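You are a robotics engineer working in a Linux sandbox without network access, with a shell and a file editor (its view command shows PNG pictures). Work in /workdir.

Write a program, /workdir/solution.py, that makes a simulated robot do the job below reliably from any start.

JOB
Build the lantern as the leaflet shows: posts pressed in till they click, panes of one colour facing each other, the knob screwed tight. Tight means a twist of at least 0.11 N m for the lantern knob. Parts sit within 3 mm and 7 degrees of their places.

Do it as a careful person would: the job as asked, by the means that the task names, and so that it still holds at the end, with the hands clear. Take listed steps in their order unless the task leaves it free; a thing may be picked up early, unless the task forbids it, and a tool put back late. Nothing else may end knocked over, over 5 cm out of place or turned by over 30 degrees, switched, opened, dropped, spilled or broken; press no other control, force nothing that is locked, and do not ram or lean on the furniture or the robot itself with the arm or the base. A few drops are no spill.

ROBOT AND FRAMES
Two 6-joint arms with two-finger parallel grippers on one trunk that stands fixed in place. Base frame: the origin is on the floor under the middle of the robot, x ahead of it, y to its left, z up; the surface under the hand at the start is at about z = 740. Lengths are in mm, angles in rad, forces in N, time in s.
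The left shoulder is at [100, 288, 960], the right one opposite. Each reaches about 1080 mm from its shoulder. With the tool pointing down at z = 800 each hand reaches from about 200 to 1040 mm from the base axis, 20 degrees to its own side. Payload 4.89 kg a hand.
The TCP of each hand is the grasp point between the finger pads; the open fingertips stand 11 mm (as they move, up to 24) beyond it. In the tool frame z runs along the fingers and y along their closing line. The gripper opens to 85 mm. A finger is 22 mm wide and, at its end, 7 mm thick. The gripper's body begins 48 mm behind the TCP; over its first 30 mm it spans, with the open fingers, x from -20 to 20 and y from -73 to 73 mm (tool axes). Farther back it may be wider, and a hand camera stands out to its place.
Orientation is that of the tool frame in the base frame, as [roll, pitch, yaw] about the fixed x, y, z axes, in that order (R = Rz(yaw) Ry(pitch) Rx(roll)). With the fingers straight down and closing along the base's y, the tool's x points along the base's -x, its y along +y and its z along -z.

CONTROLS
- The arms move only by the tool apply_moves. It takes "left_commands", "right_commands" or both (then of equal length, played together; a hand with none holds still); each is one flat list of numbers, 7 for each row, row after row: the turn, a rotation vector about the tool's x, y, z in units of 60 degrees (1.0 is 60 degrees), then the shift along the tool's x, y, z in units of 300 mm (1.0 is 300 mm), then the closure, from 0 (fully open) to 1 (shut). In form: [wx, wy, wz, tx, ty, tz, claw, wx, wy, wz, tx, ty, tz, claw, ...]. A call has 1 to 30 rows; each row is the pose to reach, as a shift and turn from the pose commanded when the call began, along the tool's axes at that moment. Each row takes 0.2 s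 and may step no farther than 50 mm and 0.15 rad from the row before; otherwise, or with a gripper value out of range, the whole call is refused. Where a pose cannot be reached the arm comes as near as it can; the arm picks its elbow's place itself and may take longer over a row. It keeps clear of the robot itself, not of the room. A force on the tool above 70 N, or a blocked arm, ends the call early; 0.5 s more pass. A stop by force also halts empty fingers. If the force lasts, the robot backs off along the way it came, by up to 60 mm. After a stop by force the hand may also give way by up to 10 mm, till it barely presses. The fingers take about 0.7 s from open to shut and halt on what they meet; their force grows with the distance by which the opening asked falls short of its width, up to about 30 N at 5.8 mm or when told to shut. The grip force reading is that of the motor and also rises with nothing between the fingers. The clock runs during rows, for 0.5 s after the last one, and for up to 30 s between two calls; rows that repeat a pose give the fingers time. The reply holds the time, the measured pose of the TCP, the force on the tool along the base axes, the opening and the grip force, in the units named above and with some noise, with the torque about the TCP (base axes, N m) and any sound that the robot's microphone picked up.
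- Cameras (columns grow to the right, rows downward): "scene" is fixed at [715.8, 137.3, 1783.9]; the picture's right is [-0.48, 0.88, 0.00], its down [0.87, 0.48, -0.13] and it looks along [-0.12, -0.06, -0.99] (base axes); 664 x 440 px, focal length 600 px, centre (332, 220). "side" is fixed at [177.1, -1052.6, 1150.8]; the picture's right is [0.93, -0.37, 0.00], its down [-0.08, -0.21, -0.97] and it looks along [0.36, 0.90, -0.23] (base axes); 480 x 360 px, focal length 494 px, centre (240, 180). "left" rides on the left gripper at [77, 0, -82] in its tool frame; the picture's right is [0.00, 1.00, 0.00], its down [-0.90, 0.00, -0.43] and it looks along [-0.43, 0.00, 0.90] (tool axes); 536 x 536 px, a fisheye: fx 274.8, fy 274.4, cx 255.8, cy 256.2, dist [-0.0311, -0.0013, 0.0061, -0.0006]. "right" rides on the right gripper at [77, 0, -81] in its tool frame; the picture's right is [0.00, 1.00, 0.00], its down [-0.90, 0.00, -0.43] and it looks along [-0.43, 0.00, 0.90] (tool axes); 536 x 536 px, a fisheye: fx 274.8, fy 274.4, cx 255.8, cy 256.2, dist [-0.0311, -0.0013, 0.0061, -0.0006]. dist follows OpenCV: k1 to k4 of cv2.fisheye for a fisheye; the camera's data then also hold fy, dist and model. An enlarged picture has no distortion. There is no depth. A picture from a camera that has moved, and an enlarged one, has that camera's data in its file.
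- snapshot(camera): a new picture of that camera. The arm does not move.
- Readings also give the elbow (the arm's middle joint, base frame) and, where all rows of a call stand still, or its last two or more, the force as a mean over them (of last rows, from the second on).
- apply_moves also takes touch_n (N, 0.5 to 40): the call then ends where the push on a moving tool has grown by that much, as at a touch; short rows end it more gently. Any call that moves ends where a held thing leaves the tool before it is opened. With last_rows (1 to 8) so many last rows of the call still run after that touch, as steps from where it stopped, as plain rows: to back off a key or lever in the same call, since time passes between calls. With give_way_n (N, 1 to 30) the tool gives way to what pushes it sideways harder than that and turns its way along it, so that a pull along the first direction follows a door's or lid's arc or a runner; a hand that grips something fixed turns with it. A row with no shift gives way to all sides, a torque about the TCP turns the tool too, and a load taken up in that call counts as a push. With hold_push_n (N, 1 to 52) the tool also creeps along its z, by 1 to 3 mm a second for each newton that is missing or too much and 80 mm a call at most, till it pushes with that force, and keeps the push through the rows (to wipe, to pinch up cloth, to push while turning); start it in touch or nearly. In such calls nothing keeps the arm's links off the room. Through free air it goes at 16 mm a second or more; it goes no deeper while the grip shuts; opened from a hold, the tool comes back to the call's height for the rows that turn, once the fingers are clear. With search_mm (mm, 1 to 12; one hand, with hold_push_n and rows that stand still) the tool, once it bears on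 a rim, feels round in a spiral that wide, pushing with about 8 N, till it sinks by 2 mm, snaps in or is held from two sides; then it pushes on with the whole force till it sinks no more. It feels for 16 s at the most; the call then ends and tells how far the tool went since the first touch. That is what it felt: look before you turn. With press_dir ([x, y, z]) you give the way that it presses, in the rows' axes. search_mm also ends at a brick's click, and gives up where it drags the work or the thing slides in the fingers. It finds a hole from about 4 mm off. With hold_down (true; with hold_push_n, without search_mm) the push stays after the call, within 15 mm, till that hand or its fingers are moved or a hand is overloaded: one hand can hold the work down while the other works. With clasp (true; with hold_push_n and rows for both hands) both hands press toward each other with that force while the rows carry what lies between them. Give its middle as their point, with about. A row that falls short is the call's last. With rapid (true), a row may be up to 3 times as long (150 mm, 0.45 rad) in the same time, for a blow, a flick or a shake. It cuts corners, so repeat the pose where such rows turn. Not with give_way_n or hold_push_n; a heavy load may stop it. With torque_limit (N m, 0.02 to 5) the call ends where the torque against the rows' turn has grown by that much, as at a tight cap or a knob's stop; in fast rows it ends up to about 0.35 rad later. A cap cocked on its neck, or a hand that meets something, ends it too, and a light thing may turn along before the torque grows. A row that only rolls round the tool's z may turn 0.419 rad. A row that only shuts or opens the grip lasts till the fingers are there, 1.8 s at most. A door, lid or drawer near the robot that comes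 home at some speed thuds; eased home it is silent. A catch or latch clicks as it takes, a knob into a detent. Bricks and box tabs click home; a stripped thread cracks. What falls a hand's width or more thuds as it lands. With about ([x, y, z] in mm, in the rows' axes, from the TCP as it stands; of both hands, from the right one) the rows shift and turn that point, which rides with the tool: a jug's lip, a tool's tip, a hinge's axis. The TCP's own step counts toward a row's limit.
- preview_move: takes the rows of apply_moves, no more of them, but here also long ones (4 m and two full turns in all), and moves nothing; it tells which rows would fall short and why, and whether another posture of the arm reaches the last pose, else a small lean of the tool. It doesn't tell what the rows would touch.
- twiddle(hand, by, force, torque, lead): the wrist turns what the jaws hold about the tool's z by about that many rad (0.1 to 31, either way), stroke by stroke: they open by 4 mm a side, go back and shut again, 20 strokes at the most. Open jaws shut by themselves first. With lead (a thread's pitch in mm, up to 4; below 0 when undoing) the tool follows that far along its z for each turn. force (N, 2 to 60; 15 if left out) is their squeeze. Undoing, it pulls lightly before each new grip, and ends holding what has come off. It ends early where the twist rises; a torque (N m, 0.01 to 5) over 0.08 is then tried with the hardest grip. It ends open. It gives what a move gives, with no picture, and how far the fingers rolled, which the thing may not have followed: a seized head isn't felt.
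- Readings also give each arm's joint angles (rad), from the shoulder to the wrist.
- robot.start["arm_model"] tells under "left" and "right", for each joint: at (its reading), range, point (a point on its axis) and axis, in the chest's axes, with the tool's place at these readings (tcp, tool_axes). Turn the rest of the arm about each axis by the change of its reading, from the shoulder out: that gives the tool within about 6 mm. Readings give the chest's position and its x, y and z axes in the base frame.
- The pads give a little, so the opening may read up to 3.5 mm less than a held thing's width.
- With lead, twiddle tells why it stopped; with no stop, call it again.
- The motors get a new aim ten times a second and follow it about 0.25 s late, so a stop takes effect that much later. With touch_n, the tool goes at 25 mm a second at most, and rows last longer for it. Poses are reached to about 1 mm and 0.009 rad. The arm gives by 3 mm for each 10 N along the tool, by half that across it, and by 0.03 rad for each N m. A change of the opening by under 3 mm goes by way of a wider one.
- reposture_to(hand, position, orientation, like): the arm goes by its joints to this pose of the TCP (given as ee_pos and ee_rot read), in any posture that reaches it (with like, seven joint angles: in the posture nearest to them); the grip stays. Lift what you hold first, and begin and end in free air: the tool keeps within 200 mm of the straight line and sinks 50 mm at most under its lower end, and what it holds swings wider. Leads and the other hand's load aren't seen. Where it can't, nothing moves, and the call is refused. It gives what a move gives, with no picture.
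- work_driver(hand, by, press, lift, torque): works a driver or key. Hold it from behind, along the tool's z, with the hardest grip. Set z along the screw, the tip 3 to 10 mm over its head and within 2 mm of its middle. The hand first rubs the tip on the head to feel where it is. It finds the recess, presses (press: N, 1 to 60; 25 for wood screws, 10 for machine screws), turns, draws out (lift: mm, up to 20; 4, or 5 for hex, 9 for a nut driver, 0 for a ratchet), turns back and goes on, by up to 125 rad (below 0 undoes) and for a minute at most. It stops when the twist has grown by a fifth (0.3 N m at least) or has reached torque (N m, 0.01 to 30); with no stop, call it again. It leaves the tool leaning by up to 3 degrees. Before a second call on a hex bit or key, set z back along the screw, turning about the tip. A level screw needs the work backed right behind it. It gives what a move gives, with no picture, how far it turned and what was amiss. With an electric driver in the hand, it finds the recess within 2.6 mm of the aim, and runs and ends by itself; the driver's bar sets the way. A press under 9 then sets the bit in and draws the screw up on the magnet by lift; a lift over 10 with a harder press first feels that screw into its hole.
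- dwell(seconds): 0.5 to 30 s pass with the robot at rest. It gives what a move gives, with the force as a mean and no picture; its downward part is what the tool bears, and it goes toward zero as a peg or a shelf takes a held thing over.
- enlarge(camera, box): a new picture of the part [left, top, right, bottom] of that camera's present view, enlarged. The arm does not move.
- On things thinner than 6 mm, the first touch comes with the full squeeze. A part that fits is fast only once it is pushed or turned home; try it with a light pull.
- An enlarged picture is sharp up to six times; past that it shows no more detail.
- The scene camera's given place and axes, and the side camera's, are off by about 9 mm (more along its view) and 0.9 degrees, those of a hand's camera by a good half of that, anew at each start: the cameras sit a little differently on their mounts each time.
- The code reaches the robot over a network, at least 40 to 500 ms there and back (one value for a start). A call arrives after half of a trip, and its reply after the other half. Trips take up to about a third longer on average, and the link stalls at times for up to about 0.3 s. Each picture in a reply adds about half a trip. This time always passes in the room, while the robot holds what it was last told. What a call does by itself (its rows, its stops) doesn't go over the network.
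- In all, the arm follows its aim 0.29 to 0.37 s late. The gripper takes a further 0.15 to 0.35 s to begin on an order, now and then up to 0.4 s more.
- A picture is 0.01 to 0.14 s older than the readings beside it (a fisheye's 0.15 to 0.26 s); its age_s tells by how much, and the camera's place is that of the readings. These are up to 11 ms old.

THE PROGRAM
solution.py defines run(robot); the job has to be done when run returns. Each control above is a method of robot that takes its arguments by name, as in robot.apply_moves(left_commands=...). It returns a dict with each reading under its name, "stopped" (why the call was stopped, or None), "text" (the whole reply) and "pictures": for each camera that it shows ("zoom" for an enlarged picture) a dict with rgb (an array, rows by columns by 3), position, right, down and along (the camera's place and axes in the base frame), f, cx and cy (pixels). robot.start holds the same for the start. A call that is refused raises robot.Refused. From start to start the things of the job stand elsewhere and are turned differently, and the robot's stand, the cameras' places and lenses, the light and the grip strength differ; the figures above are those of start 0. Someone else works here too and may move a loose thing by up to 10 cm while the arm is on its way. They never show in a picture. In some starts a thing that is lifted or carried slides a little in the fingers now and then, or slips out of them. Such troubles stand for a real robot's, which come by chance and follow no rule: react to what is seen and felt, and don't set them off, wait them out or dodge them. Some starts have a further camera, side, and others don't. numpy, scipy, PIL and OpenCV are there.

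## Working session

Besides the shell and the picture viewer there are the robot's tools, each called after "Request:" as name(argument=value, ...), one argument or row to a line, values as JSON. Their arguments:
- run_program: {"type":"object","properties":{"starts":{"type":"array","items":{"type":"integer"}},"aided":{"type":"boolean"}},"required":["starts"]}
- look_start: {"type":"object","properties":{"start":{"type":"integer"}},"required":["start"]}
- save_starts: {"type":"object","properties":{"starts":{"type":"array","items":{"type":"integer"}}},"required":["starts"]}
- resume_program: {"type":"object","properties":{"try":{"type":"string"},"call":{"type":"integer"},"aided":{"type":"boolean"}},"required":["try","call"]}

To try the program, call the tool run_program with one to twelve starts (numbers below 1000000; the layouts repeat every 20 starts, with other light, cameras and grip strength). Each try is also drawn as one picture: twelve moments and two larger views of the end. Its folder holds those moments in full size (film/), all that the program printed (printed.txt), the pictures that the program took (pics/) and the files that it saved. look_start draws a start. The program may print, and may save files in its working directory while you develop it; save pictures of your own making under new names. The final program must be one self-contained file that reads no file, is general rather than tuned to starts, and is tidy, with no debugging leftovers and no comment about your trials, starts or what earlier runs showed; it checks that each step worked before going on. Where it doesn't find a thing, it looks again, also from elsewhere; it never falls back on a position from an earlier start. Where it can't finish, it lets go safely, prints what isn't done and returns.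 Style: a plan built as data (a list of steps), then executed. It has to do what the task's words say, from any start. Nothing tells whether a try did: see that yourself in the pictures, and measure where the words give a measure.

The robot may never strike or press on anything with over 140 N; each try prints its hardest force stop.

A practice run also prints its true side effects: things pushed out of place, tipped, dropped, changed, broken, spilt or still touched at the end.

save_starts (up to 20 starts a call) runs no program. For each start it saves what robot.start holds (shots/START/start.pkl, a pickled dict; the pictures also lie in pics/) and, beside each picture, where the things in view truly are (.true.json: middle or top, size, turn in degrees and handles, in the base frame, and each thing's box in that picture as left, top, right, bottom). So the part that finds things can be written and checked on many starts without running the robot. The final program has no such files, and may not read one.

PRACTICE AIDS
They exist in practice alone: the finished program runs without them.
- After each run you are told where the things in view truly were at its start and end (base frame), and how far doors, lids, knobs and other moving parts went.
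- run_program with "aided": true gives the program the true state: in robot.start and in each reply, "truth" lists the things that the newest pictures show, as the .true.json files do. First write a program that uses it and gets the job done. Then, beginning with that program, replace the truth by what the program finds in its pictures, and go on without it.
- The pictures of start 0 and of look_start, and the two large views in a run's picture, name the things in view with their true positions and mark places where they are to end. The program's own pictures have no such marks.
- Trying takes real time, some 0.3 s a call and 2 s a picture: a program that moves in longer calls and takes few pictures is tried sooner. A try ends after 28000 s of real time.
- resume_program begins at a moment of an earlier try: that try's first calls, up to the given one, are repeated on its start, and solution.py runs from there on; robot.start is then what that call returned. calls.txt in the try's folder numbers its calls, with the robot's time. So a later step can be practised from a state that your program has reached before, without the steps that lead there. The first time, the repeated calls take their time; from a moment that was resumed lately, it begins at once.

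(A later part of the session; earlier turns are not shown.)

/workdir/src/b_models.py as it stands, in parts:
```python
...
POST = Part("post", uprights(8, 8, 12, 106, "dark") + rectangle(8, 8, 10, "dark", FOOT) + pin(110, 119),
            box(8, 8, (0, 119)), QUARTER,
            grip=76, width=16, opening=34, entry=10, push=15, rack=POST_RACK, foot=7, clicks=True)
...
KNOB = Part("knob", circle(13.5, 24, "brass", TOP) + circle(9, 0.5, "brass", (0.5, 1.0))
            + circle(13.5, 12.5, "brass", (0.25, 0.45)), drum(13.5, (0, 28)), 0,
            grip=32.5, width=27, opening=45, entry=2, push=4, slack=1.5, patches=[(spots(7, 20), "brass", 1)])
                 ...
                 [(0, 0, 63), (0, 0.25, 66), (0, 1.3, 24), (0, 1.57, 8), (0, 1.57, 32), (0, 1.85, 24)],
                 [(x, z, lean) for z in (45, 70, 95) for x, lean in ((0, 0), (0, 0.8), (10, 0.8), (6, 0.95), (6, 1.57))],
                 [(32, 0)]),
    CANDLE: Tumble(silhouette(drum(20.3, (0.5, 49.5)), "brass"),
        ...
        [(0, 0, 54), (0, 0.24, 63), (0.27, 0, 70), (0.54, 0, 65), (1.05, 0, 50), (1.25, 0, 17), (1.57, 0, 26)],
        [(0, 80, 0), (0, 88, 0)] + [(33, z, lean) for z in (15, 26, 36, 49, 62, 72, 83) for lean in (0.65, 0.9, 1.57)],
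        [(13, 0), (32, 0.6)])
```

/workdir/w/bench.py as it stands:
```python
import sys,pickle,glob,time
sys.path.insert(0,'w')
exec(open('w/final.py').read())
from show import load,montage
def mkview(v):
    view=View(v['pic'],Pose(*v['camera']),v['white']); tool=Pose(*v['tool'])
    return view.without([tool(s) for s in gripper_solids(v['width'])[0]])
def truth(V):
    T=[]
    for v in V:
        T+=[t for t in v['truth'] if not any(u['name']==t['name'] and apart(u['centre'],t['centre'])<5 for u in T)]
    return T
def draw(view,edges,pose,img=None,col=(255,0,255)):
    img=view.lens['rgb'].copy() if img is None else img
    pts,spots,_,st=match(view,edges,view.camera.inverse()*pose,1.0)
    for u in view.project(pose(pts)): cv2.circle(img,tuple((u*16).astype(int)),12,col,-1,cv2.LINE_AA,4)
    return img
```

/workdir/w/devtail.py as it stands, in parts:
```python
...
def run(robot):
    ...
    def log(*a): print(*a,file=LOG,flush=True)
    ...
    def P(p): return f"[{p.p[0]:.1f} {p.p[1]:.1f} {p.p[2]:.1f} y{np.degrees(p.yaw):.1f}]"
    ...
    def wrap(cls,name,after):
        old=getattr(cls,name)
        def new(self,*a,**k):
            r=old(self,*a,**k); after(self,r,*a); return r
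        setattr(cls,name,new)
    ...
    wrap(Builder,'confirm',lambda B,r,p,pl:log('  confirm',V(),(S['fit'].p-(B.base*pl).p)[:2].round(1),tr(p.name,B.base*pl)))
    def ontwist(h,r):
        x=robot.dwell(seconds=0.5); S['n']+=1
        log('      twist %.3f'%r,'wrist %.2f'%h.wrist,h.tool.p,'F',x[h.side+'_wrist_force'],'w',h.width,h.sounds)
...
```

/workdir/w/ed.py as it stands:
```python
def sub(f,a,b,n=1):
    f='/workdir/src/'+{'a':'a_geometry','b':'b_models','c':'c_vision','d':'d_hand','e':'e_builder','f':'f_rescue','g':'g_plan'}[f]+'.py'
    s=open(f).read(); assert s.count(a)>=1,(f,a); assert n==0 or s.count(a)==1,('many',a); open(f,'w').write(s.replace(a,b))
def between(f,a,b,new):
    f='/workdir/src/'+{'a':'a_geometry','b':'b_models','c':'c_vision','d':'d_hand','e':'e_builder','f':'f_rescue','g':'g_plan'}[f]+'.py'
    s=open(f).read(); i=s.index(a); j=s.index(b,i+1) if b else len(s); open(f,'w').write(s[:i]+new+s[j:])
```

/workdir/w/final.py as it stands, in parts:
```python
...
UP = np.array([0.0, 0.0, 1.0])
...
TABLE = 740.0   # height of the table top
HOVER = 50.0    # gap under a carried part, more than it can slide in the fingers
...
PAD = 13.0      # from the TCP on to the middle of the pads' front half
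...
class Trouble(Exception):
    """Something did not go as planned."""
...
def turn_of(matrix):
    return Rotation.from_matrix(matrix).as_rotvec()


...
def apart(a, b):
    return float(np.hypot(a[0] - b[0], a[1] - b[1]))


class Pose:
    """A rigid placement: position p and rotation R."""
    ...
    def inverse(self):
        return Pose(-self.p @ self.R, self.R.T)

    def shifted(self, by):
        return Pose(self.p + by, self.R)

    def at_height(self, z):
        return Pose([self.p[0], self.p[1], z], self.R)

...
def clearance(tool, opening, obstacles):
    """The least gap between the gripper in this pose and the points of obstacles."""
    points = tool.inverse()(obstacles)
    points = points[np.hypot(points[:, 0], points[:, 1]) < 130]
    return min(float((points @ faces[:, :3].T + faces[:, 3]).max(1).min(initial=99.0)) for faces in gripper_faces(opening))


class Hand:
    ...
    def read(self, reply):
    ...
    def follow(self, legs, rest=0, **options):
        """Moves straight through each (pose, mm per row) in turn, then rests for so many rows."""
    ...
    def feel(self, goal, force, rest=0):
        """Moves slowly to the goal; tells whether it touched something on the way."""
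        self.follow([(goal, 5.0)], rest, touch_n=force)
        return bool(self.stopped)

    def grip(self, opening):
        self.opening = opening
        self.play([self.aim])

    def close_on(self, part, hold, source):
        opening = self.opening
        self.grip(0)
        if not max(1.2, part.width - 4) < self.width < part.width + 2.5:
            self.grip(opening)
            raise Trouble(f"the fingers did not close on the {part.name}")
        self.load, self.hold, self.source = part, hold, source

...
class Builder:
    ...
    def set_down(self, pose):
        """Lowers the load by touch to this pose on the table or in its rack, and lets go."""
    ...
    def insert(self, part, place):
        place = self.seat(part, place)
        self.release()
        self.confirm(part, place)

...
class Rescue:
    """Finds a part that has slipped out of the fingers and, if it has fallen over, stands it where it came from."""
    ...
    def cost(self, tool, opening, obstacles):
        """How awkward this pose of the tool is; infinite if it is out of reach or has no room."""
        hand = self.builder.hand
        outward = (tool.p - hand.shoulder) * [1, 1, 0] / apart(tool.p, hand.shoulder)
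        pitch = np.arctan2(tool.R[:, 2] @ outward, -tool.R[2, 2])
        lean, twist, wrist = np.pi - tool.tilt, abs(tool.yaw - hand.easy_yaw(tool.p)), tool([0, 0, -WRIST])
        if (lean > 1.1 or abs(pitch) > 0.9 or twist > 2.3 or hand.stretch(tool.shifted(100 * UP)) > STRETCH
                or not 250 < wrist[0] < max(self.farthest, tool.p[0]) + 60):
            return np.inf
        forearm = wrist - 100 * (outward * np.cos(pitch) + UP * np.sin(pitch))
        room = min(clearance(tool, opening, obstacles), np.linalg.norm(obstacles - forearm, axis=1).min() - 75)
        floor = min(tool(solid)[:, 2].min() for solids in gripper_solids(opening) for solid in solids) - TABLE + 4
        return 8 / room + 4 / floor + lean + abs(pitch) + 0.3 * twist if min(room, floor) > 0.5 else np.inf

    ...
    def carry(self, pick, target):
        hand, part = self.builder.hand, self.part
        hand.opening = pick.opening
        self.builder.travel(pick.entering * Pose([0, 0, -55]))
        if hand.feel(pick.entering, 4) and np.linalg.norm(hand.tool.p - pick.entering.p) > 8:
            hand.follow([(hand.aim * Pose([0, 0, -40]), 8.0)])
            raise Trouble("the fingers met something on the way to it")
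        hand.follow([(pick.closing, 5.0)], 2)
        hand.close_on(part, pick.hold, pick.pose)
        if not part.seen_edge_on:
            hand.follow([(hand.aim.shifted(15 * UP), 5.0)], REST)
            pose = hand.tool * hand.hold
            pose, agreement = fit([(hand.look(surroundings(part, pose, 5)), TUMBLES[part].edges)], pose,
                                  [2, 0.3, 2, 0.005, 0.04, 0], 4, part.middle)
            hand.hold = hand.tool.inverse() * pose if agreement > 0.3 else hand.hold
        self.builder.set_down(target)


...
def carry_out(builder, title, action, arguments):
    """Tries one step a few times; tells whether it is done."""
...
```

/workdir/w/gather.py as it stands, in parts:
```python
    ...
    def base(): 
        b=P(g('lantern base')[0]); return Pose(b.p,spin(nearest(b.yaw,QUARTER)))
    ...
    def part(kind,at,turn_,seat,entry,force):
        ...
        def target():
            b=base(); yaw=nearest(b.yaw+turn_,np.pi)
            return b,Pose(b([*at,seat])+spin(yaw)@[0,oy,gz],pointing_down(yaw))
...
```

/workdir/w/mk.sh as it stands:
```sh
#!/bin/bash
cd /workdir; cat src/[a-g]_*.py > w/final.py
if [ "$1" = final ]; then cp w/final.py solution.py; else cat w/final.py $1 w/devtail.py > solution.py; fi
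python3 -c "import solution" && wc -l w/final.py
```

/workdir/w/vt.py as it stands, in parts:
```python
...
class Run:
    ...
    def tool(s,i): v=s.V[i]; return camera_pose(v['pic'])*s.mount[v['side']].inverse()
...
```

```bash
cd /workdir && python3 - <<'E'
import sys; sys.path.insert(0,'w')
from ed import *
between('b','''        [(0, 80, 0), (0, 88, 0)]''','''        [(13, 0), (32, 0.6)])''','''        [(0, 80, 0), (0, 88, 0), (33, 55, 0.8), (36, 32, 0.95), (36, 35, 0.95)] + [(33, z, 1.57) for z in range(14, 85, 4)],
''')
sub('b','[(13, 0), (32, 0.6)]','[(12, 0), (32, 0.6)]')
sub('f','''        if hand.feel(pick.entering, 4) and np.linalg.norm(hand.tool.p - pick.entering.p) > 8:
            hand.follow([(hand.aim * Pose([0, 0, -40]), 8.0)])
            raise Trouble("the fingers met something on the way to it")
        hand.follow([(pick.closing, 5.0)], 2)
        hand.close_on(part, pick.hold, pick.pose)
''','''        if hand.feel(pick.entering, 3):
            hand.follow([(hand.aim * Pose([0, 0, -1]), 1.0)], 2)
        short = hand.tool.p - pick.entering.p
        if np.linalg.norm(short) > 9:
            hand.follow([(hand.aim * Pose([0, 0, -40]), 8.0)])
            raise Trouble("the fingers met something on the way to it")
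        hand.follow([(pick.closing.shifted(short), 5.0)], 2)
        hand.close_on(part, pick.hold.shifted(-short @ pick.closing.R * [1, 0, 1]), pick.pose)
''')
E
w/mk.sh;export OMP_NUM_THREADS=1 OPENBLAS_NUM_THREADS=1; echo "         31out@0   31out@2   31in@2    61out     61in      rampnear  rampfar   flatover  flat      tilted"; time timeout 500 python3 w/t11.py panes | sort -n;  time timeout 500 python3 w/t11.py posts | sort -n
```

```text
1415 w/final.py
         31out@0   31out@2   31in@2    61out     61in      rampnear  rampfar   flatover  flat      tilted
 0 y  13 10.5/0.9  10.9/0.9  11.5/0.9   7.4/1.6s  6.8/1.6s 12.6/1.6s 10.2/1.6s  8.7/1.6s   drag2    4.5/0.0  
 1 y -14 11.2/0.9  11.5/0.9  10.7/0.9   6.7/1.6s  7.1/1.6s 11.9/1.6s 10.3/1.6s  8.1/1.6s   drag1    4.4/0.0s 
 2 y  16 10.6/0.9  10.8/0.9  11.5/0.9   7.5/1.6s  6.8/1.6s 12.6/1.6s 10.3/1.6s  7.4/0.0s   drag2    4.4/0.0  
 3 y  36 11.0/0.9  11.2/0.9    drag0     drag0    7.5/1.6s   drag0   10.8/1.6s  7.1/0.0s   drag2    4.3/0.0  
 4 y  37 11.2/0.9  11.4/0.9    drag0     drag0    7.8/1.6s   drag0   11.1/1.6s  6.8/0.0s   drag2    4.3/0.0  
 5 y   0 10.8/0.9  11.2/0.9  10.7/0.9   6.7/1.6s  6.9/1.6s 12.3/1.6s 10.1/1.6s  8.4/1.6s   drag2    4.6/0.0  
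 6 y   3 10.6/0.9  11.0/0.9  11.5/0.9   7.5/1.6s  6.8/1.6s 12.7/1.6s 10.2/1.6s  8.7/1.6s   drag2    4.5/0.0  
 7 y  10 10.9/0.9  11.0/0.9  11.1/0.9   7.4/1.6s  7.1/1.6s 12.9/1.6s 10.5/1.6s  9.1/1.6s   drag1    4.5/0.0  
 8 y   5 10.7/0.9  11.0/0.9  11.4/0.9   7.4/1.6s  6.9/1.6s 12.4/1.6s 10.1/1.6s  8.6/1.6s   drag1    4.5/0.0  
 9 y   4 10.8/0.9  11.1/0.9  11.4/0.9   7.3/1.6s  6.9/1.6s 12.4/1.6s 10.1/1.6s  8.5/1.6s   drag2    4.5/0.0  
10 y -12 10.9/0.9  11.2/0.9  11.2/0.9   7.1/1.6s  6.8/1.6s 11.8/1.6s 10.0/1.6s  8.1/1.6s   drag1    4.5/0.0s 
11 y  23 10.9/0.9  11.0/0.9    drag0     drag0    7.2/1.6s 12.8/1.6s 10.6/1.6s  7.3/0.0s   drag2    4.4/0.0  
12 y -19 10.9/0.9  11.2/0.9  11.0/0.9   7.0/1.6s  6.8/1.6s 11.6/1.6s   drag0    7.9/1.6s   drag2    4.4/0.0s 
13 y  25 11.1/0.9  11.2/0.9    drag0     drag0    7.5/1.6s   drag0   10.8/1.6s  7.1/0.0s   drag1    4.4/0.0  
14 y  12 11.2/0.9  11.3/0.9  11.4/0.9   7.8/1.6s  7.5/1.6s 13.2/1.6s 10.8/1.6s  9.4/1.6s   drag2    4.5/0.0  
15 y   7 10.7/0.9  11.1/0.9  10.7/0.9   6.8/1.6s  6.9/1.6s 12.4/1.6s 10.0/1.6s  8.5/1.6s   drag2    4.5/0.0  
16 y  11 10.8/0.9  11.0/0.9  11.6/0.9   7.6/1.6s  7.1/1.6s 12.8/1.6s 10.5/1.6s  7.4/0.0s   drag1    4.5/0.0  
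17 y  18 10.9/0.9  11.1/0.9    drag0    7.9/1.6s  7.3/1.6s 12.8/1.6s 10.6/1.6s  7.3/0.0s   drag2    4.4/0.0  
18 y  22 11.2/0.9  11.3/0.9  11.3/0.9   7.8/1.6s  7.6/1.6s 13.2/1.6s 10.9/1.6s  7.1/0.0s   drag2    4.4/0.0  
19 y  -8 10.9/0.9  11.2/0.9  11.2/0.9   7.1/1.6s  6.9/1.6s 12.0/1.6s   drag0    8.1/1.6s   drag1    4.6/0.0s 
 0 h8  none    h8 2.7/1.6  h8 2.7/1.6  h8 2.7/1.6     8.3/0.9     7.9/0.9     6.5/0.8  h8 5.9/2.4  h8 3.3/1.6  h8 5.9/2.4  
 1    5.8/0.8     5.1/0.8     5.3/0.8  h8  none       8.3/0.9     5.0/0.8     6.1/0.8     5.7/0.8  h7 6.1/2.4  h7 6.0/2.4  
 2 h8 2.9/1.6     7.1/0.8  h8 3.5/1.6  h8  none    h8  none    h8 2.8/1.6     5.2/0.8  h7 5.9/2.4  h7 5.9/2.4  h7 5.8/2.4  
 3    6.5/0.9  h8 2.7/1.6     5.2/0.8  h8 3.6/1.6     8.4/0.8  h8 4.0/1.6  h8 4.9/1.6  h7 6.1/2.4     5.5/0.8  h7 6.0/2.4  
 4    5.9/0.8  h8 4.7/1.6  h8  none    h8  none    h8 2.6/1.6     5.8/0.8    15.8/0.9  h8 5.6/2.4     6.0/0.8  h8 5.7/2.4  
 5 h8 3.7/1.6  h8 2.7/1.6     9.7/0.9     8.6/0.9  h8 4.3/1.6     5.0/0.8     6.5/0.8  h8 6.3/2.4  h8 6.3/2.4  h8 6.0/2.4  
 6 h7  none    h7  none       5.5/0.8     6.3/0.8     6.1/0.8     5.3/0.8     5.4/0.8  h4 6.1/2.4  h4 6.3/2.4  h4 6.4/2.4  
 7 h8 3.5/1.6     5.7/0.8     5.5/0.8  h8 3.5/1.6     5.3/0.8     5.5/0.8  h8  none    h7 2.8/1.6     6.0/0.8  h7 6.6/2.4  
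 8    6.0/0.8     6.1/0.8     5.0/0.8     5.9/0.8     6.1/0.8  h8 2.8/1.6     5.8/0.8  h8 6.0/2.4  h8 4.4/1.6  h8 6.0/2.4  
 9    7.4/0.9  h514.0/1.6  h5 3.1/1.6    10.4/0.9  h5 3.1/1.6     6.3/0.8     6.1/0.8  h7 3.1/1.6  h7 6.1/2.4  h7 2.9/1.6  
10    6.8/0.9     8.5/0.9     6.4/0.8     5.3/0.8     6.9/0.8  h8 3.7/1.6     6.7/0.8  h7 2.8/1.6  h7 3.0/1.6  h7 3.4/1.6  
11    9.3/0.9     8.5/0.8  h8 4.4/1.6  h8 3.1/1.6  h8 3.7/1.6  h8  none    h8 4.0/1.6  h7 5.5/2.4  h7 5.5/2.4  h7 3.3/1.6  
12    5.3/0.8    10.7/0.9  h7 2.9/1.6     5.4/0.8  h7  none       5.5/0.8  h7 2.8/1.6  h5 6.6/2.4     7.8/0.8  h5 6.5/2.4  
13    5.7/0.8  h8 4.0/1.6     5.3/0.8  h8  none    h8 4.3/1.6  h8  none    h8  none    h8 6.0/2.4  h8 5.8/2.4  h8 5.8/2.4  
14    5.0/0.8     8.3/0.9     6.7/0.9     5.2/0.8  h7 3.0/1.6     5.5/0.8     5.5/0.8     5.5/0.8  h8 6.1/2.4     5.5/0.8  
15 h8 3.4/1.6  h8 6.5/1.6  h8 3.1/1.6     7.5/0.9     6.9/0.9     9.4/0.9    21.2/0.9  h8 6.0/2.4     5.5/0.8     5.2/0.8  
16 h8 2.9/1.6  h8 4.6/1.6  h8 2.9/1.6    11.6/0.9  h8 3.2/1.6     6.0/0.8     6.5/0.8  h6 6.0/2.4  h6 5.7/2.4  h6  none    
17 h8 3.6/1.6     6.5/0.9    10.2/0.9  h8  none    h8  none    h8  none    h8 2.9/1.6  h8 6.0/2.4     5.5/0.8  h8 6.0/2.4  
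18    4.9/0.8     7.3/0.8     8.2/0.9    10.9/0.9     7.4/0.9     5.5/0.8     5.4/0.8     6.0/0.8     6.0/0.8  h4 6.2/2.4  
19    8.0/0.8  h5  none    h5 2.8/1.6    10.8/0.8  h5  none    h5 2.8/1.6     8.2/0.9  h4  none    h4  none       8.4/0.8  
real	1m40.519s
user	3m6.723s
sys	0m0.359s

real	2m1.131s
user	3m19.154s
sys	0m0.478s
```

```bash
cd /workdir && python3 - <<'E'
import sys; sys.path.insert(0,'w')
from ed import *
sub('f','abs(pitch) > 0.9','abs(pitch) > 1.0')
sub('f','''        room = min(clearance(tool, opening, obstacles), np.linalg.norm(obstacles - forearm, axis=1).min() - 75)''','''        room = min(clearance(tool, opening, obstacles), np.linalg.norm(obstacles - forearm, axis=1).min() - 75,
                   forearm[2] - TABLE - 75)''')
sub('b','[(32, 0)]),','[(32, 0), (23, 0)]),')
sub('b','for z in (45, 70, 95)','for z in (25, 45, 70, 95)')
s=open('w/devtail.py').read()
s=s.replace("    def ontwist(h,r):",'''    def fall(part,p):
        c=[t for t in S['T'] if t['name'].endswith(part.name)]; m=p(part.middle)
        t=min(c,key=lambda t:np.linalg.norm(t['centre']-m)) if c else None
        return f"{m.round()} t{np.degrees(p.tilt):.0f}"+(f" true({(t['centre']-m).round()} t{t['tilt']})" if t else '')
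    osf=G['search_fallen']
    def sf(views,part,centre,radius):
        F=osf(views,part,centre,radius); K=[]
        for p,q in F:
            if q>.15 and all(apart(p(part.middle),o(part.middle))>28 for o,_ in K): K.append((p,q))
        log(f'    search r{radius} v{len(OUT)-1}',*[f'| q{q:.2f} {fall(part,p)}' for p,q in K if p.tilt>.09 or not part.rack or part is not POST][:3]); return F
    G['search_fallen']=sf
    ocarry=Rescue.carry
    def carry(R,pick,target):
        log(f'    carry #{S["n"]} cost {pick.cost:.1f} open {pick.opening} lean {pick.lean} at {pick.hold.inverse()([0,0,PAD]).round()} tool {P(pick.entering)} lean {np.pi-pick.entering.tilt:.2f} -> {P(target)} tilt {target.tilt:.2f} tool {P(target*pick.hold.inverse())}')
        ocarry(R,pick,target)
    Rescue.carry=carry
    wrap(Rescue,'drag',lambda R,r,a,b:log('    dragged',(b.p-a.p).round()))
    wrap(Rescue,'run',lambda R,r:log('    rescue over #',S['n']))
    def ontwist(h,r):''')
open('w/devtail.py','w').write(s)
E
cat > w/m_drop2.py <<'E'
_take = Builder.take
_DROPS = {'left': 0}
def take(B, part):
    _take(B, part)
    if not _DROPS['left']: return
    _DROPS['left'] -= 1
    hand, rng = B.hand, _DROPS['rng']
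    start = hand.aim
    level = TABLE + 135 + part.grip + HOVER
    way = (B.base.p - start.p) * [1, 1, 0]; way /= np.linalg.norm(way)
    poses = [start.shifted(UP * 25 * k / 3) for k in (1, 2, 3)]
    n = int((level - poses[-1].p[2]) / 25) + 1
    z0 = poses[-1].p[2]
    off = np.r_[rng.normal(0, 5 if part is POST else 2, 2), 0]
    poses += [start.at_height(z0 + (level - z0) * k / n).shifted(off) for k in range(1, n + 1)]
    poses += [poses[-1].shifted(way * 28 * k) for k in range(1, 5)]
    k = int(rng.integers(4, len(poses) - 3)) if part.rack else len(poses) - 5
    back, rows = hand.aim.inverse(), []
    poses = poses[:k + 5]
    for i, pose in enumerate(poses):
        step = back * pose
        rows += [*turn_of(step.R) / (np.pi / 3), *step.p / 300, 1 if i < k else 1 - (part.width + 8) / 85]
    hand.read(B.robot.apply_moves(**{f"{hand.side}_commands": [float(v) for v in rows]}))
    hand.aim = poses[-1] if not hand.stopped else hand.tool
    hand.grip(0)
    hand.follow([(hand.aim, 1.0)])
Builder.take = take
def _with_drop(action):
    def act(*a):
        if _DROPS.get('step') is not a[-1]:
            _DROPS['step'] = a[-1]; _DROPS['left'] = 1
        action(*a)
    return act
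_make_plan = make_plan
def make_plan(B):
    _DROPS['rng'] = np.random.default_rng(int(abs(B.hands[0].start[0] * 1000 + B.hands[0].white[0] * 77)))
    plan = _make_plan(B)
    def knob(part, _):
        B.take(part); B.set_down(B.hand.source)
    return plan[:4] + [('knob', _with_drop(knob), (KNOB, Pose()))] + [(t, _with_drop(a), g) for t, a, g in plan[7:15]]
def run(robot):
    builder = Builder(robot)
    for step in make_plan(builder):
        if not carry_out(builder, *step): print('FAILED', step[0]); break
    carry_out(builder, "take the hands away", builder.withdraw, ())
E
w/mk.sh w/m_drop2.py
```

```text
1416 w/final.py
```

Request:
run_program(
  starts=[0,1,2,3],
  aided=true,
)

```text
start 0: the program ran to its end; ended at 410 s after 213 calls; force stops 0; side effects: none; picture: runs/023_start0/film.png
truly, at the start (base frame, mm): lantern base middle [663.0, 15.0, 755.0], turned -5.0 degrees; candle dish middle [485.0, 212.0, 748.0], turned -102.0 degrees; beeswax candle middle [478.0, 70.0, 769.0], turned -143.0 degrees; orange pane middle [602.0, 303.0, 794.0], turned -77.0 degrees; orange pane middle [691.0, 324.0, 794.0], turned -77.0 degrees; green pane middle [646.0, 314.0, 794.0], turned -77.0 degrees; green pane middle [736.0, 335.0, 794.0], turned -77.0 degrees; lantern frame middle [648.0, -160.0, 746.0], turned -25.0 degrees; lantern hood middle [482.0, -75.0, 769.0], turned 62.0 degrees; lantern post middle [612.0, 152.0, 806.0], turned -82.0 degrees; lantern post middle [658.0, 158.0, 806.0], turned -82.0 degrees; lantern post middle [703.0, 165.0, 806.0], turned -82.0 degrees; lantern post middle [749.0, 171.0, 806.0], turned -82.0 degrees; lantern knob middle [731.0, -291.0, 754.0], turned 136.0 degrees; pane holder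 middle [669.0, 319.0, 752.0], turned 13.0 degrees; post holder middle [680.0, 162.0, 748.0], turned 8.0 degrees
truly, at the end (base frame, mm): lantern base middle [663.0, 15.0, 755.0], turned -5.0 degrees; candle dish middle [485.0, 212.0, 748.0], turned -102.0 degrees; beeswax candle middle [478.0, 70.0, 769.0], turned -143.0 degrees; orange pane middle [602.0, 303.0, 794.0], turned -77.0 degrees; orange pane middle [691.0, 324.0, 794.0], turned -77.0 degrees; green pane middle [646.0, 314.0, 794.0], turned -77.0 degrees; green pane middle [736.0, 335.0, 794.0], turned -77.0 degrees; lantern frame middle [648.0, -160.0, 746.0], turned -25.0 degrees; lantern hood middle [482.0, -75.0, 769.0], turned 62.0 degrees; lantern post middle [612.0, 152.0, 806.0], turned -82.0 degrees; lantern post middle [658.0, 158.0, 806.0], turned -82.0 degrees; lantern post middle [703.0, 165.0, 806.0], turned -82.0 degrees; lantern post middle [749.0, 171.0, 806.0], turned -82.0 degrees; lantern knob middle [465.0, -265.0, 754.0], turned -45.0 degrees; carousel vane middle [530.0, -379.0, 763.0], turned 87.0 degrees; carousel vane middle [578.0, -381.0, 763.0], turned 87.0 degrees
knob: the knob slipped out of the fingers
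knob: the knob is not in sight
knob: the knob is not in sight
knob: the knob is not in sight
FAILED knob

start 1: the program ran to its end; ended at 746 s after 283 calls; force stops 0; side effects: none; picture: runs/023_start1/film.png
truly, at the start (base frame, mm): lantern base middle [598.0, 111.0, 755.0], turned 77.0 degrees; candle dish middle [741.0, 114.0, 748.0], turned 38.0 degrees; beeswax candle middle [466.0, 155.0, 769.0], turned -125.0 degrees; orange pane middle [545.0, 396.0, 794.0], turned -104.0 degrees; orange pane middle [634.0, 374.0, 794.0], turned -104.0 degrees; green pane middle [589.0, 385.0, 794.0], turned -104.0 degrees; green pane middle [679.0, 363.0, 794.0], turned -104.0 degrees; lantern frame middle [751.0, -125.0, 746.0], turned 69.0 degrees; lantern hood middle [496.0, -81.0, 769.0], turned -120.0 degrees; lantern post middle [508.0, 257.0, 806.0], turned -99.0 degrees; lantern post middle [554.0, 250.0, 806.0], turned -99.0 degrees; lantern post middle [599.0, 242.0, 806.0], turned -99.0 degrees; lantern post middle [645.0, 235.0, 806.0], turned -99.0 degrees; lantern knob middle [486.0, -216.0, 754.0], turned -50.0 degrees; pane holder middle [612.0, 380.0, 752.0], turned -14.0 degrees; post holder middle [577.0, 246.0, 748.0], turned -9.0 degrees
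truly, at the end (base frame, mm): lantern base middle [598.0, 111.0, 755.0], turned 77.0 degrees; candle dish middle [741.0, 114.0, 748.0], turned 38.0 degrees; beeswax candle middle [466.0, 155.0, 769.0], turned -125.0 degrees; orange pane middle [545.0, 396.0, 794.0], turned -104.0 degrees; orange pane middle [634.0, 374.0, 794.0], turned -104.0 degrees; green pane middle [589.0, 385.0, 794.0], turned -104.0 degrees; green pane middle [679.0, 363.0, 794.0], turned -104.0 degrees; lantern frame middle [751.0, -125.0, 746.0], turned 69.0 degrees; lantern hood middle [496.0, -81.0, 769.0], turned -120.0 degrees; lantern post middle [508.0, 257.0, 806.0], turned -99.0 degrees; lantern post middle [554.0, 250.0, 806.0], turned -99.0 degrees; lantern post middle [599.0, 242.0, 806.0], turned -99.0 degrees; lantern post middle [645.0, 235.0, 806.0], turned -99.0 degrees; lantern knob middle [455.0, -225.0, 753.0], turned -92.0 degrees; carousel vane middle [538.0, -323.0, 763.0], turned 90.0 degrees; carousel vane middle [586.0, -323.0, 763.0], turned 90.0 degrees
knob: the knob slipped out of the fingers
standing up the knob: the left hand cannot reach [ 402. -221.  807.]
standing up the knob: the left hand cannot reach [ 402. -223.  807.]
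standing up the knob: the left hand cannot reach [ 402. -222.  807.]
standing up the knob: the left hand cannot reach [ 402. -222.  807.]
standing up the knob: the left hand cannot reach [ 402. -222.  807.]
knob: the knob is not in sight
knob: the knob is not in sight
knob: the knob is not in sight
FAILED knob

start 2: the program ran to its end; ended at 960 s after 496 calls; force stops 0; side effects: lantern post was dropped, not set down; lantern post was dropped, not set down; lantern knob was dropped, not set down; picture: runs/023_start2/film.png
truly, at the start (base frame, mm): lantern base middle [668.0, 35.0, 755.0], turned -81.0 degrees; candle dish middle [804.0, 66.0, 748.0], turned 45.0 degrees; beeswax candle middle [515.0, 170.0, 769.0], turned 65.0 degrees; orange pane middle [610.0, 309.0, 794.0], turned -74.0 degrees; orange pane middle [699.0, 335.0, 794.0], turned -74.0 degrees; green pane middle [654.0, 322.0, 794.0], turned -74.0 degrees; green pane middle [743.0, 348.0, 794.0], turned -74.0 degrees; lantern frame middle [752.0, -195.0, 746.0], turned -116.0 degrees; lantern hood middle [537.0, -122.0, 769.0], turned 86.0 degrees; lantern post middle [664.0, 163.0, 806.0], turned -96.0 degrees; lantern post middle [710.0, 159.0, 806.0], turned -96.0 degrees; lantern post middle [756.0, 154.0, 806.0], turned -96.0 degrees; lantern post middle [801.0, 149.0, 806.0], turned -96.0 degrees; lantern knob middle [557.0, 33.0, 754.0], turned -3.0 degrees; pane holder middle [677.0, 329.0, 752.0], turned 16.0 degrees; carousel vane middle [634.0, -373.0, 763.0], turned 90.0 degrees
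truly, at the end (base frame, mm): lantern base middle [668.0, 35.0, 755.0], turned -81.0 degrees; candle dish middle [804.0, 66.0, 748.0], turned 45.0 degrees; beeswax candle middle [515.0, 170.0, 769.0], turned 65.0 degrees; orange pane middle [610.0, 309.0, 794.0], turned -74.0 degrees; orange pane middle [699.0, 335.0, 794.0], turned -74.0 degrees; green pane middle [654.0, 322.0, 794.0], turned -74.0 degrees; green pane middle [743.0, 348.0, 794.0], turned -74.0 degrees; lantern frame middle [752.0, -195.0, 746.0], turned -116.0 degrees; lantern hood middle [537.0, -122.0, 769.0], turned 86.0 degrees; lantern post middle [723.0, -5.0, 816.0], turned -81.0 degrees; lantern post middle [710.0, 124.0, 748.0], turned -99.0 degrees; lantern post middle [653.0, 150.0, 755.0], turned 32.0 degrees; lantern post middle [789.0, 120.0, 807.0], turned -126.0 degrees; lantern knob middle [555.0, 33.0, 754.0], turned -20.0 degrees; carousel vane middle [538.0, -373.0, 763.0], turned 90.0 degrees; carousel vane middle [586.0, -373.0, 763.0], turned 90.0 degrees
knob: the knob slipped out of the fingers
press in the first post: the post slipped out of the fingers
press in the second post: the post slipped out of the fingers
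standing up the post: there is no room to take it
standing up the post: there is no room to take it
standing up the post: there is no room to take it
standing up the post: there is no room to take it
standing up the post: there is no room to take it
press in the second post: the post is not in sight
press in the second post: the post is not in sight
press in the second post: the post is not in sight
FAILED press in the second post

start 3: the program ran to its end; ended at 277 s after 121 calls; force stops 0; side effects: none; picture: runs/023_start3/film.png
truly, at the start (base frame, mm): lantern base middle [729.0, 74.0, 755.0], turned 25.0 degrees; candle dish middle [564.0, 122.0, 748.0], turned -12.0 degrees; beeswax candle middle [484.0, 169.0, 769.0], turned 112.0 degrees; orange pane middle [597.0, 326.0, 794.0], turned -54.0 degrees; orange pane middle [672.0, 380.0, 794.0], turned -54.0 degrees; green pane middle [634.0, 353.0, 794.0], turned -54.0 degrees; green pane middle [709.0, 406.0, 794.0], turned -54.0 degrees; lantern frame middle [669.0, -185.0, 746.0], turned 98.0 degrees; lantern hood middle [496.0, -24.0, 769.0], turned -15.0 degrees; lantern post middle [599.0, 234.0, 806.0], turned -90.0 degrees; lantern post middle [645.0, 234.0, 806.0], turned -90.0 degrees; lantern post middle [691.0, 234.0, 806.0], turned -90.0 degrees; lantern post middle [737.0, 234.0, 806.0], turned -90.0 degrees; lantern knob middle [497.0, -178.0, 754.0], turned 142.0 degrees; pane holder middle [653.0, 366.0, 752.0], turned 36.0 degrees; carousel vane middle [538.0, -323.0, 763.0], turned 90.0 degrees
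truly, at the end (base frame, mm): lantern base middle [729.0, 74.0, 755.0], turned 25.0 degrees; candle dish middle [564.0, 122.0, 748.0], turned -12.0 degrees; beeswax candle middle [484.0, 169.0, 769.0], turned 112.0 degrees; orange pane middle [597.0, 326.0, 794.0], turned -54.0 degrees; orange pane middle [672.0, 380.0, 794.0], turned -54.0 degrees; green pane middle [634.0, 353.0, 794.0], turned -54.0 degrees; green pane middle [709.0, 406.0, 794.0], turned -54.0 degrees; lantern frame middle [669.0, -185.0, 746.0], turned 98.0 degrees; lantern hood middle [496.0, -24.0, 769.0], turned -15.0 degrees; lantern post middle [599.0, 234.0, 806.0], turned -90.0 degrees; lantern post middle [645.0, 234.0, 806.0], turned -90.0 degrees; lantern post middle [691.0, 234.0, 806.0], turned -90.0 degrees; lantern post middle [737.0, 234.0, 806.0], turned -90.0 degrees; lantern knob middle [498.0, -363.0, 752.0], turned 171.0 degrees; carousel vane middle [538.0, -323.0, 763.0], turned 90.0 degrees; carousel vane middle [586.0, -323.0, 763.0], turned 90.0 degrees
knob: the knob slipped out of the fingers
standing up the knob: the left hand cannot reach [ 474. -346.  940.]
standing up the knob: the left hand cannot reach [ 478. -178. 1040.]
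standing up the knob: the left hand cannot reach [ 474. -346.  940.]
standing up the knob: the left hand cannot reach [ 474. -348.  940.]
standing up the knob: the left hand cannot reach [ 478. -178. 1040.]
standing up the knob: the left hand cannot reach [ 474. -346.  940.]
knob: the left hand cannot reach [ 497. -178.  883.]
knob: the left hand cannot reach [ 497. -178.  883.]
knob: the left hand cannot reach [ 497. -178.  883.]
FAILED knob
take the hands away: the left hand cannot reach [ 480.  539. 1070.]
```

```bash
cd /workdir && for s in 0 1 3; do echo == $s; sed -n '/^knob/,$p' runs/023_start$s/log.txt | grep -v "^     [a-z]" | cut -c1-230 | head -26; done; echo == 2;  sed -n '/^knob/,$p' runs/023_start2/log.txt | grep -v "^     [a-z]" | cut -c1-230 | head -52
```

```text
== 0
knob (#39 t=64.3)
  look right v15 q0.94 [731.2 -291.8 740.0 y-40.1] true(-0.2 +0.8 +0.0 y-3.9 t0)
      #48 92.4 apply_moves [706.4, -185.6, 957.0] F [0.6, 0.8, -0.6] w 35.0 ['heard: thud']
!! knob: the knob slipped out of the fingers
    search r170 v19 | q0.54 [ 721. -331.  754.] t180 true([ 1. -1.  0.] t180)
    search r70 v22 | q0.44 [ 722. -332.  754.] t180 true([0. 0. 0.] t180)
    carry #68 cost 4.5 open 43 lean 2.36 at [ 5.  0. 10.] tool [728.4 -319.6 767.2 y-118.2] lean 0.78 -> [479.9 -260.1 753.5 y45.0] tilt 1.57 tool [479.4 -260.6 767.7 y45.0]
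  hold v24 q0.30 [-10.80 0.05 10.0 r[  -0.  -135.2   -0.1]] true(-10.5 -10.6 -18.6 y+0.3 t90)
      #82 176.1 apply_moves [479.3, -259.7, 767.7] F [0.6, 0.6, 0.7] w 26.8 ['touch']
  lowered True [-0.3  0.8 -0.5] true(-9.9 -8.9 -19.5 y+0.0 t90)
    search r170 v27
    search r170 v30
    rescue over # 97
  look right v32 q0.32 MISS [731.2 -291.8 740.0 y-40.1]
  survey v36 
  look left v38 q0.36 MISS [464.0 -263.5 740.0 y-0.0]
  survey v42 
  survey v46 
!! knob: the knob is not in sight
  survey v50 
  look right v52 q0.35 MISS [461.7 -262.0 740.0 y-0.0]
  survey v56 
  survey v60 
!! knob: the knob is not in sight
  survey v64 
  look left v66 q0.43 MISS [463.9 -263.6 740.0 y-0.0]
== 1
knob (#41 t=82.6)
  look left v15 q0.91 [485.7 -215.5 740.0 y-20.1] true(+0.3 -0.5 +0.0 y-29.9 t0)
      #51 121.7 apply_moves [525.7, -110.8, 957.9] F [-0.4, -0.2, 0.5] w 35.0 ['heard: thud']
!! knob: the knob slipped out of the fingers
    search r170 v19 | q0.30 [ 473. -200.  754.] t90 true([1. 1. 0.] t90)
    search r70 v22 | q0.27 [ 473. -199.  754.] t90 true([1. 0. 0.] t90)
    carry #71 cost 2.1 open 43 lean 1.57 at [ 0.  0. 18.] tool [470.3 -196.3 766.5 y-45.8] lean 0.00 -> [469.0 -225.0 753.5 y-0.0] tilt 1.57 tool [451.0 -225.0 766.5 y-0.0]
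  hold v24 q0.65 [-18.00 0.03 13.1 r[ -0.  -92.8   0.1]] true(-13.4 +0.0 -19.2 y+2.0 t87)
      #82 210.3 apply_moves [451.6, -224.7, 766.6] F [-0.3, 0.3, 0.7] w 26.7 ['touch']
  lowered True [-0.   0.3 -0.8] true(-13.0 +0.0 -19.5 y+3.0 t87)
    search r170 v27 | q0.24 [ 454. -224.  754.] t90 true([ 1. -1. -0.] t90)
    search r70 v30 | q0.27 [ 454. -225.  754.] t90 true([ 1. -0. -0.] t90)
    carry #97 cost 3.4 open 43 lean 0.8 at [ 5.  0. 19.] tool [440.1 -223.8 767.8 y-3.5] lean 0.77 -> [486.1 -215.8 740.0 y-140.1] tilt 0.00 tool [475.1 -225.0 768.1 y-140.1]
      #98 270.1 apply_moves [512.7, -292.9, 938.0] F [-0.9, 0.0, 0.5] w 43.1 ['left hand out of reach, approached as far as the arm can: row 1 (row 1: the arm would meet the other']
!! standing up the knob: the left hand cannot reach [ 402. -221.  807.]
    search r170 v33 | q0.27 [ 457. -224.  754.] t90 true([-2. -1. -0.] t90)
    search r70 v36 | q0.28 [ 454. -225.  754.] t90 true([ 1.  0. -0.] t90)
    carry #113 cost 3.4 open 43 lean 0.8 at [ 5.  0. 19.] tool [440.1 -224.7 767.8 y-3.2] lean 0.77 -> [486.1 -215.8 740.0 y-140.1] tilt 0.00 tool [475.1 -225.0 768.1 y-140.1]
      #114 329.2 apply_moves [512.9, -289.6, 938.5] F [-0.4, -0.5, 0.3] w 43.4 ['left hand out of reach, approached as far as the arm can: row 1 (row 1: the arm would meet the other']
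!! standing up the knob: the left hand cannot reach [ 402. -223.  807.]
    search r170 v39 | q0.29 [ 457. -224.  754.] t90 true([-2. -1. -0.] t90)
    search r70 v42 | q0.28 [ 454. -225.  754.] t90 true([ 1. -0. -0.] t90)
    carry #130 cost 3.4 open 43 lean 0.8 at [ 5.  0. 19.] tool [440.2 -224.0 767.8 y-2.4] lean 0.77 -> [486.1 -215.8 740.0 y-140.1] tilt 0.00 tool [475.1 -225.0 768.1 y-140.1]
      #131 389.3 apply_moves [514.4, -290.4, 938.0] F [-0.1, 0.0, -0.1] w 43.2 ['left hand out of reach, approached as far as the arm can: row 1 (row 1: the arm would meet the other']
!! standing up the knob: the left hand cannot reach [ 402. -222.  807.]
    search r170 v45 | q0.27 [ 457. -224.  754.] t90 true([-2. -1. -0.] t90)
== 3
knob (#43 t=75.8)
  look left v15 q0.95 [497.4 -178.1 740.0 y-20.1] true(-0.4 +0.1 +0.0 y-17.9 t0)
      #53 112.3 apply_moves [571.6, -96.1, 954.9] F [0.6, -0.1, -0.7] w 35.1 ['heard: thud']
!! knob: the knob slipped out of the fingers
    search r170 v19 | q0.16 [ 498. -354.  754.] t90 true([ 0. -9. -2.] t71)
      #66 145.4 apply_moves [509.8, -305.1, 981.3] F [9.7, 13.2, 8.2] w 11.9 ['left hand out of reach, approached as far as the arm can: row 3 (row 3: the arm would meet the other']
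!! standing up the knob: the left hand cannot reach [ 474. -346.  940.]
!! standing up the knob: the left hand cannot reach [ 478. -178. 1040.]
    search r170 v22 | q0.19 [ 498. -354.  754.] t90 true([-0. -9. -2.] t71)
      #80 182.6 apply_moves [512.0, -305.7, 982.4] F [10.3, 12.2, 8.3] w 36.0 ['left hand out of reach, approached as far as the arm can: row 3 (row 3: the arm would meet the other']
!! standing up the knob: the left hand cannot reach [ 474. -346.  940.]
    search r170 v25 | q0.21 [ 498. -356.  754.] t90 true([ 0. -7. -2.] t71)
      #92 214.0 apply_moves [509.7, -306.6, 983.5] F [9.6, 15.1, 9.8] w 48.2 ['left hand out of reach, approached as far as the arm can: row 3 (row 3: the arm would meet the other']
!! standing up the knob: the left hand cannot reach [ 474. -348.  940.]
!! standing up the knob: the left hand cannot reach [ 478. -178. 1040.]
    search r170 v28 | q0.16 [ 498. -353.  754.] t90 true([  0. -10.  -2.] t71)
      #105 249.8 apply_moves [511.4, -308.0, 983.6] F [9.9, 14.6, 9.0] w 72.1 ['left hand out of reach, approached as far as the arm can: row 3 (row 3: the arm would meet the other']
!! standing up the knob: the left hand cannot reach [ 474. -346.  940.]
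    rescue over # 107
      #108 254.3 apply_moves [510.7, -306.2, 980.4] F [11.6, 12.0, 7.4] w 44.9 ['left hand out of reach, approached as far as the arm can: row 1 (row 1: the arm would meet the other']
!! knob: the left hand cannot reach [ 497. -178.  883.]
      #111 258.9 apply_moves [510.6, -306.7, 980.5] F [9.9, 12.3, 7.2] w 44.6 ['left hand out of reach, approached as far as the arm can: row 1 (row 1: the arm would meet the other']
!! knob: the left hand cannot reach [ 497. -178.  883.]
      #114 263.4 apply_moves [511.4, -306.2, 980.4] F [9.6, 12.8, 6.5] w 44.7 ['left hand out of reach, approached as far as the arm can: row 1 (row 1: the arm would meet the other']
!! knob: the left hand cannot reach [ 497. -178.  883.]
!! FAILED knob
== 2
knob (#40 t=65.1)
  look left v15 q0.91 [557.2 32.8 740.0 y-20.1] true(-0.2 +0.2 +0.0 y+17.1 t0)
      #51 97.0 apply_moves [668.7, 35.4, 957.3] F [0.5, 0.3, 0.6] w 35.2 ['heard: thud']
!! knob: the knob slipped out of the fingers
    search r170 v19 | q0.24 [556.  32. 754.] t0 true([-1.  1.  0.] t0)
    search r170 v22 | q0.26 [797.  54. 754.] t90 true([-242.  -21.    0.] t0) | q0.21 [555.  33. 754.] t0 true([-0. -0.  0.] t0) | q0.18 [808.  80. 754.] t180 true([-253.  -47.    0.] t0)
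    search r70 v25 | q0.19 [801.  77. 754.] t90 true([-246.  -44.    0.] t0)
    search r70 v28 | q0.19 [793.  69. 754.] t90 true([-238.  -36.    0.] t0)
    rescue over # 84
  look left v29 q0.93 [556.0 33.1 740.0 y-0.0] true(-1.0 -0.1 +0.0 y-20.0 t0)
  took v30 q0.87 [556.6 32.9 740.0 y-0.0] w 26.9 hold [-0.50 0.00 32.0 r[0. 0. 0.]]
  hold v31 q0.48 [-0.42 -0.16 33.6 r[0.  0.1 0. ]] true(-1.5 -0.2 +1.1 y-20.1 t0)
      #96 220.6 apply_moves [556.1, 32.9, 772.4] F [-0.3, 0.1, 0.6] w 26.9 ['touch']
  lowered True [-0.1 -0.1 -1.2] true(-1.6 +0.1 +0.0 y-20.0 t0)
press in the first post (#98 t=225.2)
  look left v32 q0.74 [664.3 163.4 747.0 y-6.1] true(-0.3 -0.4 +0.0 y+0.1 t0)
      #106 242.6 apply_moves [655.5, 55.0, 999.7] F [-0.6, -0.7, 0.4] w 24.4 ['heard: thud']
!! press in the first post: the post slipped out of the fingers
    search r170 v36
    search r70 v39
    carry #123 cost 1.5 open 32 lean 0 at [ 0.  0. 70.] tool [654.6 162.5 838.9 y-5.1] lean 0.00 -> [664.3 163.8 747.0 y173.9] tilt 0.00 tool [664.3 163.8 830.0 y-6.1]
  hold v41 q0.94 [1.48 0.04 82.2 r[  -2.2    0.3 -180. ]] true(-0.4 +0.1 +0.9 y+1.3 t1)
  lowered True [ 1.6 -0.6 -1.6] true(-0.3 -0.8 +0.0 y+0.1 t0)
    search r170 v44
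    search r170 v47
    search r70 v50
    rescue over # 154
  look left v51 q0.72 [664.8 163.4 747.0 y-6.1] true(-0.8 -0.4 +0.0 y+0.1 t0)
  took v52 q0.83 [664.7 163.3 747.0 y-6.1] w 15.9 hold [-0.30 0.00 76.4 r[0. 0. 0.]]
  hold v53 q0.84 [1.90 0.13 77.2 r[-0.   1.5  0. ]] true(+2.1 +1.0 +0.5 y+0.0 t0)
  lantern v54 q0.85 [668.2 35.0 740.0 y8.9] moved 0.2 true(-0.2 +0.0 +0.0 y+0.1 t0) 
      #167 374.7 apply_moves [722.6, -4.8, 831.8] F [-2.0, 1.3, -0.7] w 15.9 ['heard: snap', 'touch']
  lowered True [-0.3  0.2 -1.4] true(-0.0 -0.0 +0.0 y+0.1 t0)
  lantern v55 q0.85 [668.5 35.1 740.0 y9.0] moved 0.3 true(-0.5 -0.1 +0.0 y+0.0 t0) 
  confirm v56 q0.93 [-0.   0.3] true(-0.3 -0.1 +0.0 y+0.0 t0)
press in the second post (#172 t=379.7)
  look left v57 q0.74 [710.1 158.8 747.0 y-6.1] true(-0.1 +0.2 +0.0 y+0.1 t0)
!! press in the second post: the post slipped out of the fingers
    search r170 v61
    search r170 v64 | q0.19 [707. 120. 762.] t89 true([  4.   6. -14.] t90)
    search r70 v67 | q0.19 [775. 194. 755.] t102 true([-19. -38.  51.] t0)
    carry #203 cost 2.1 open 32 lean 0 at [ 0.  0. 70.] tool [754.3 154.6 838.2 y-31.7] lean 0.00 -> [710.2 158.8 747.0 y-6.1] tilt 0.00 tool [710.2 158.8 830.0 y-6.1]
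  hold v69 q0.89 [-1.58 0.32 91.3 r[-0.1  0.4 -0. ]] true(-1.5 +0.3 +0.9 y+0.4 t1)
      #215 466.7 apply_moves [708.3, 158.8, 837.6] F [0.0, 0.3, 1.1] w 15.9 ['touch']
  lowered True [ 0.7  0.  -0.7] true(-0.2 +0.2 +0.0 y+0.1 t1)
    search r170 v72 | q0.39 [710. 125. 754.] t91 true([ 0. -1. -6.] t90) | q0.27 [652. 150. 755.] t98 true([1. 0. 0.] t98)
    search r70 v75 | q0.71 [710. 124. 748.] t90 true([-0. -0.  0.] t90) | q0.55 [652. 150. 757.] t95 true([ 1.  0. -2.] t98)
!! standing up the post: there is no room to take it
    search r170 v78 | q0.47 [710. 124. 748.] t90 true([-0. -0.  0.] t90) | q0.27 [653. 150. 755.] t98 true([ 0.  0. -0.] t98)
    search r70 v81 | q0.69 [711. 124. 748.] t90 true([-1. -0. -0.] t90) | q0.56 [653. 150. 755.] t98 true([0. 0. 0.] t98)
!! standing up the post: there is no room to take it
    search r170 v84 | q0.46 [710. 124. 748.] t90 true([-0. -0. -0.] t90) | q0.27 [653. 150. 755.] t98 true([0. 0. 0.] t98)
```

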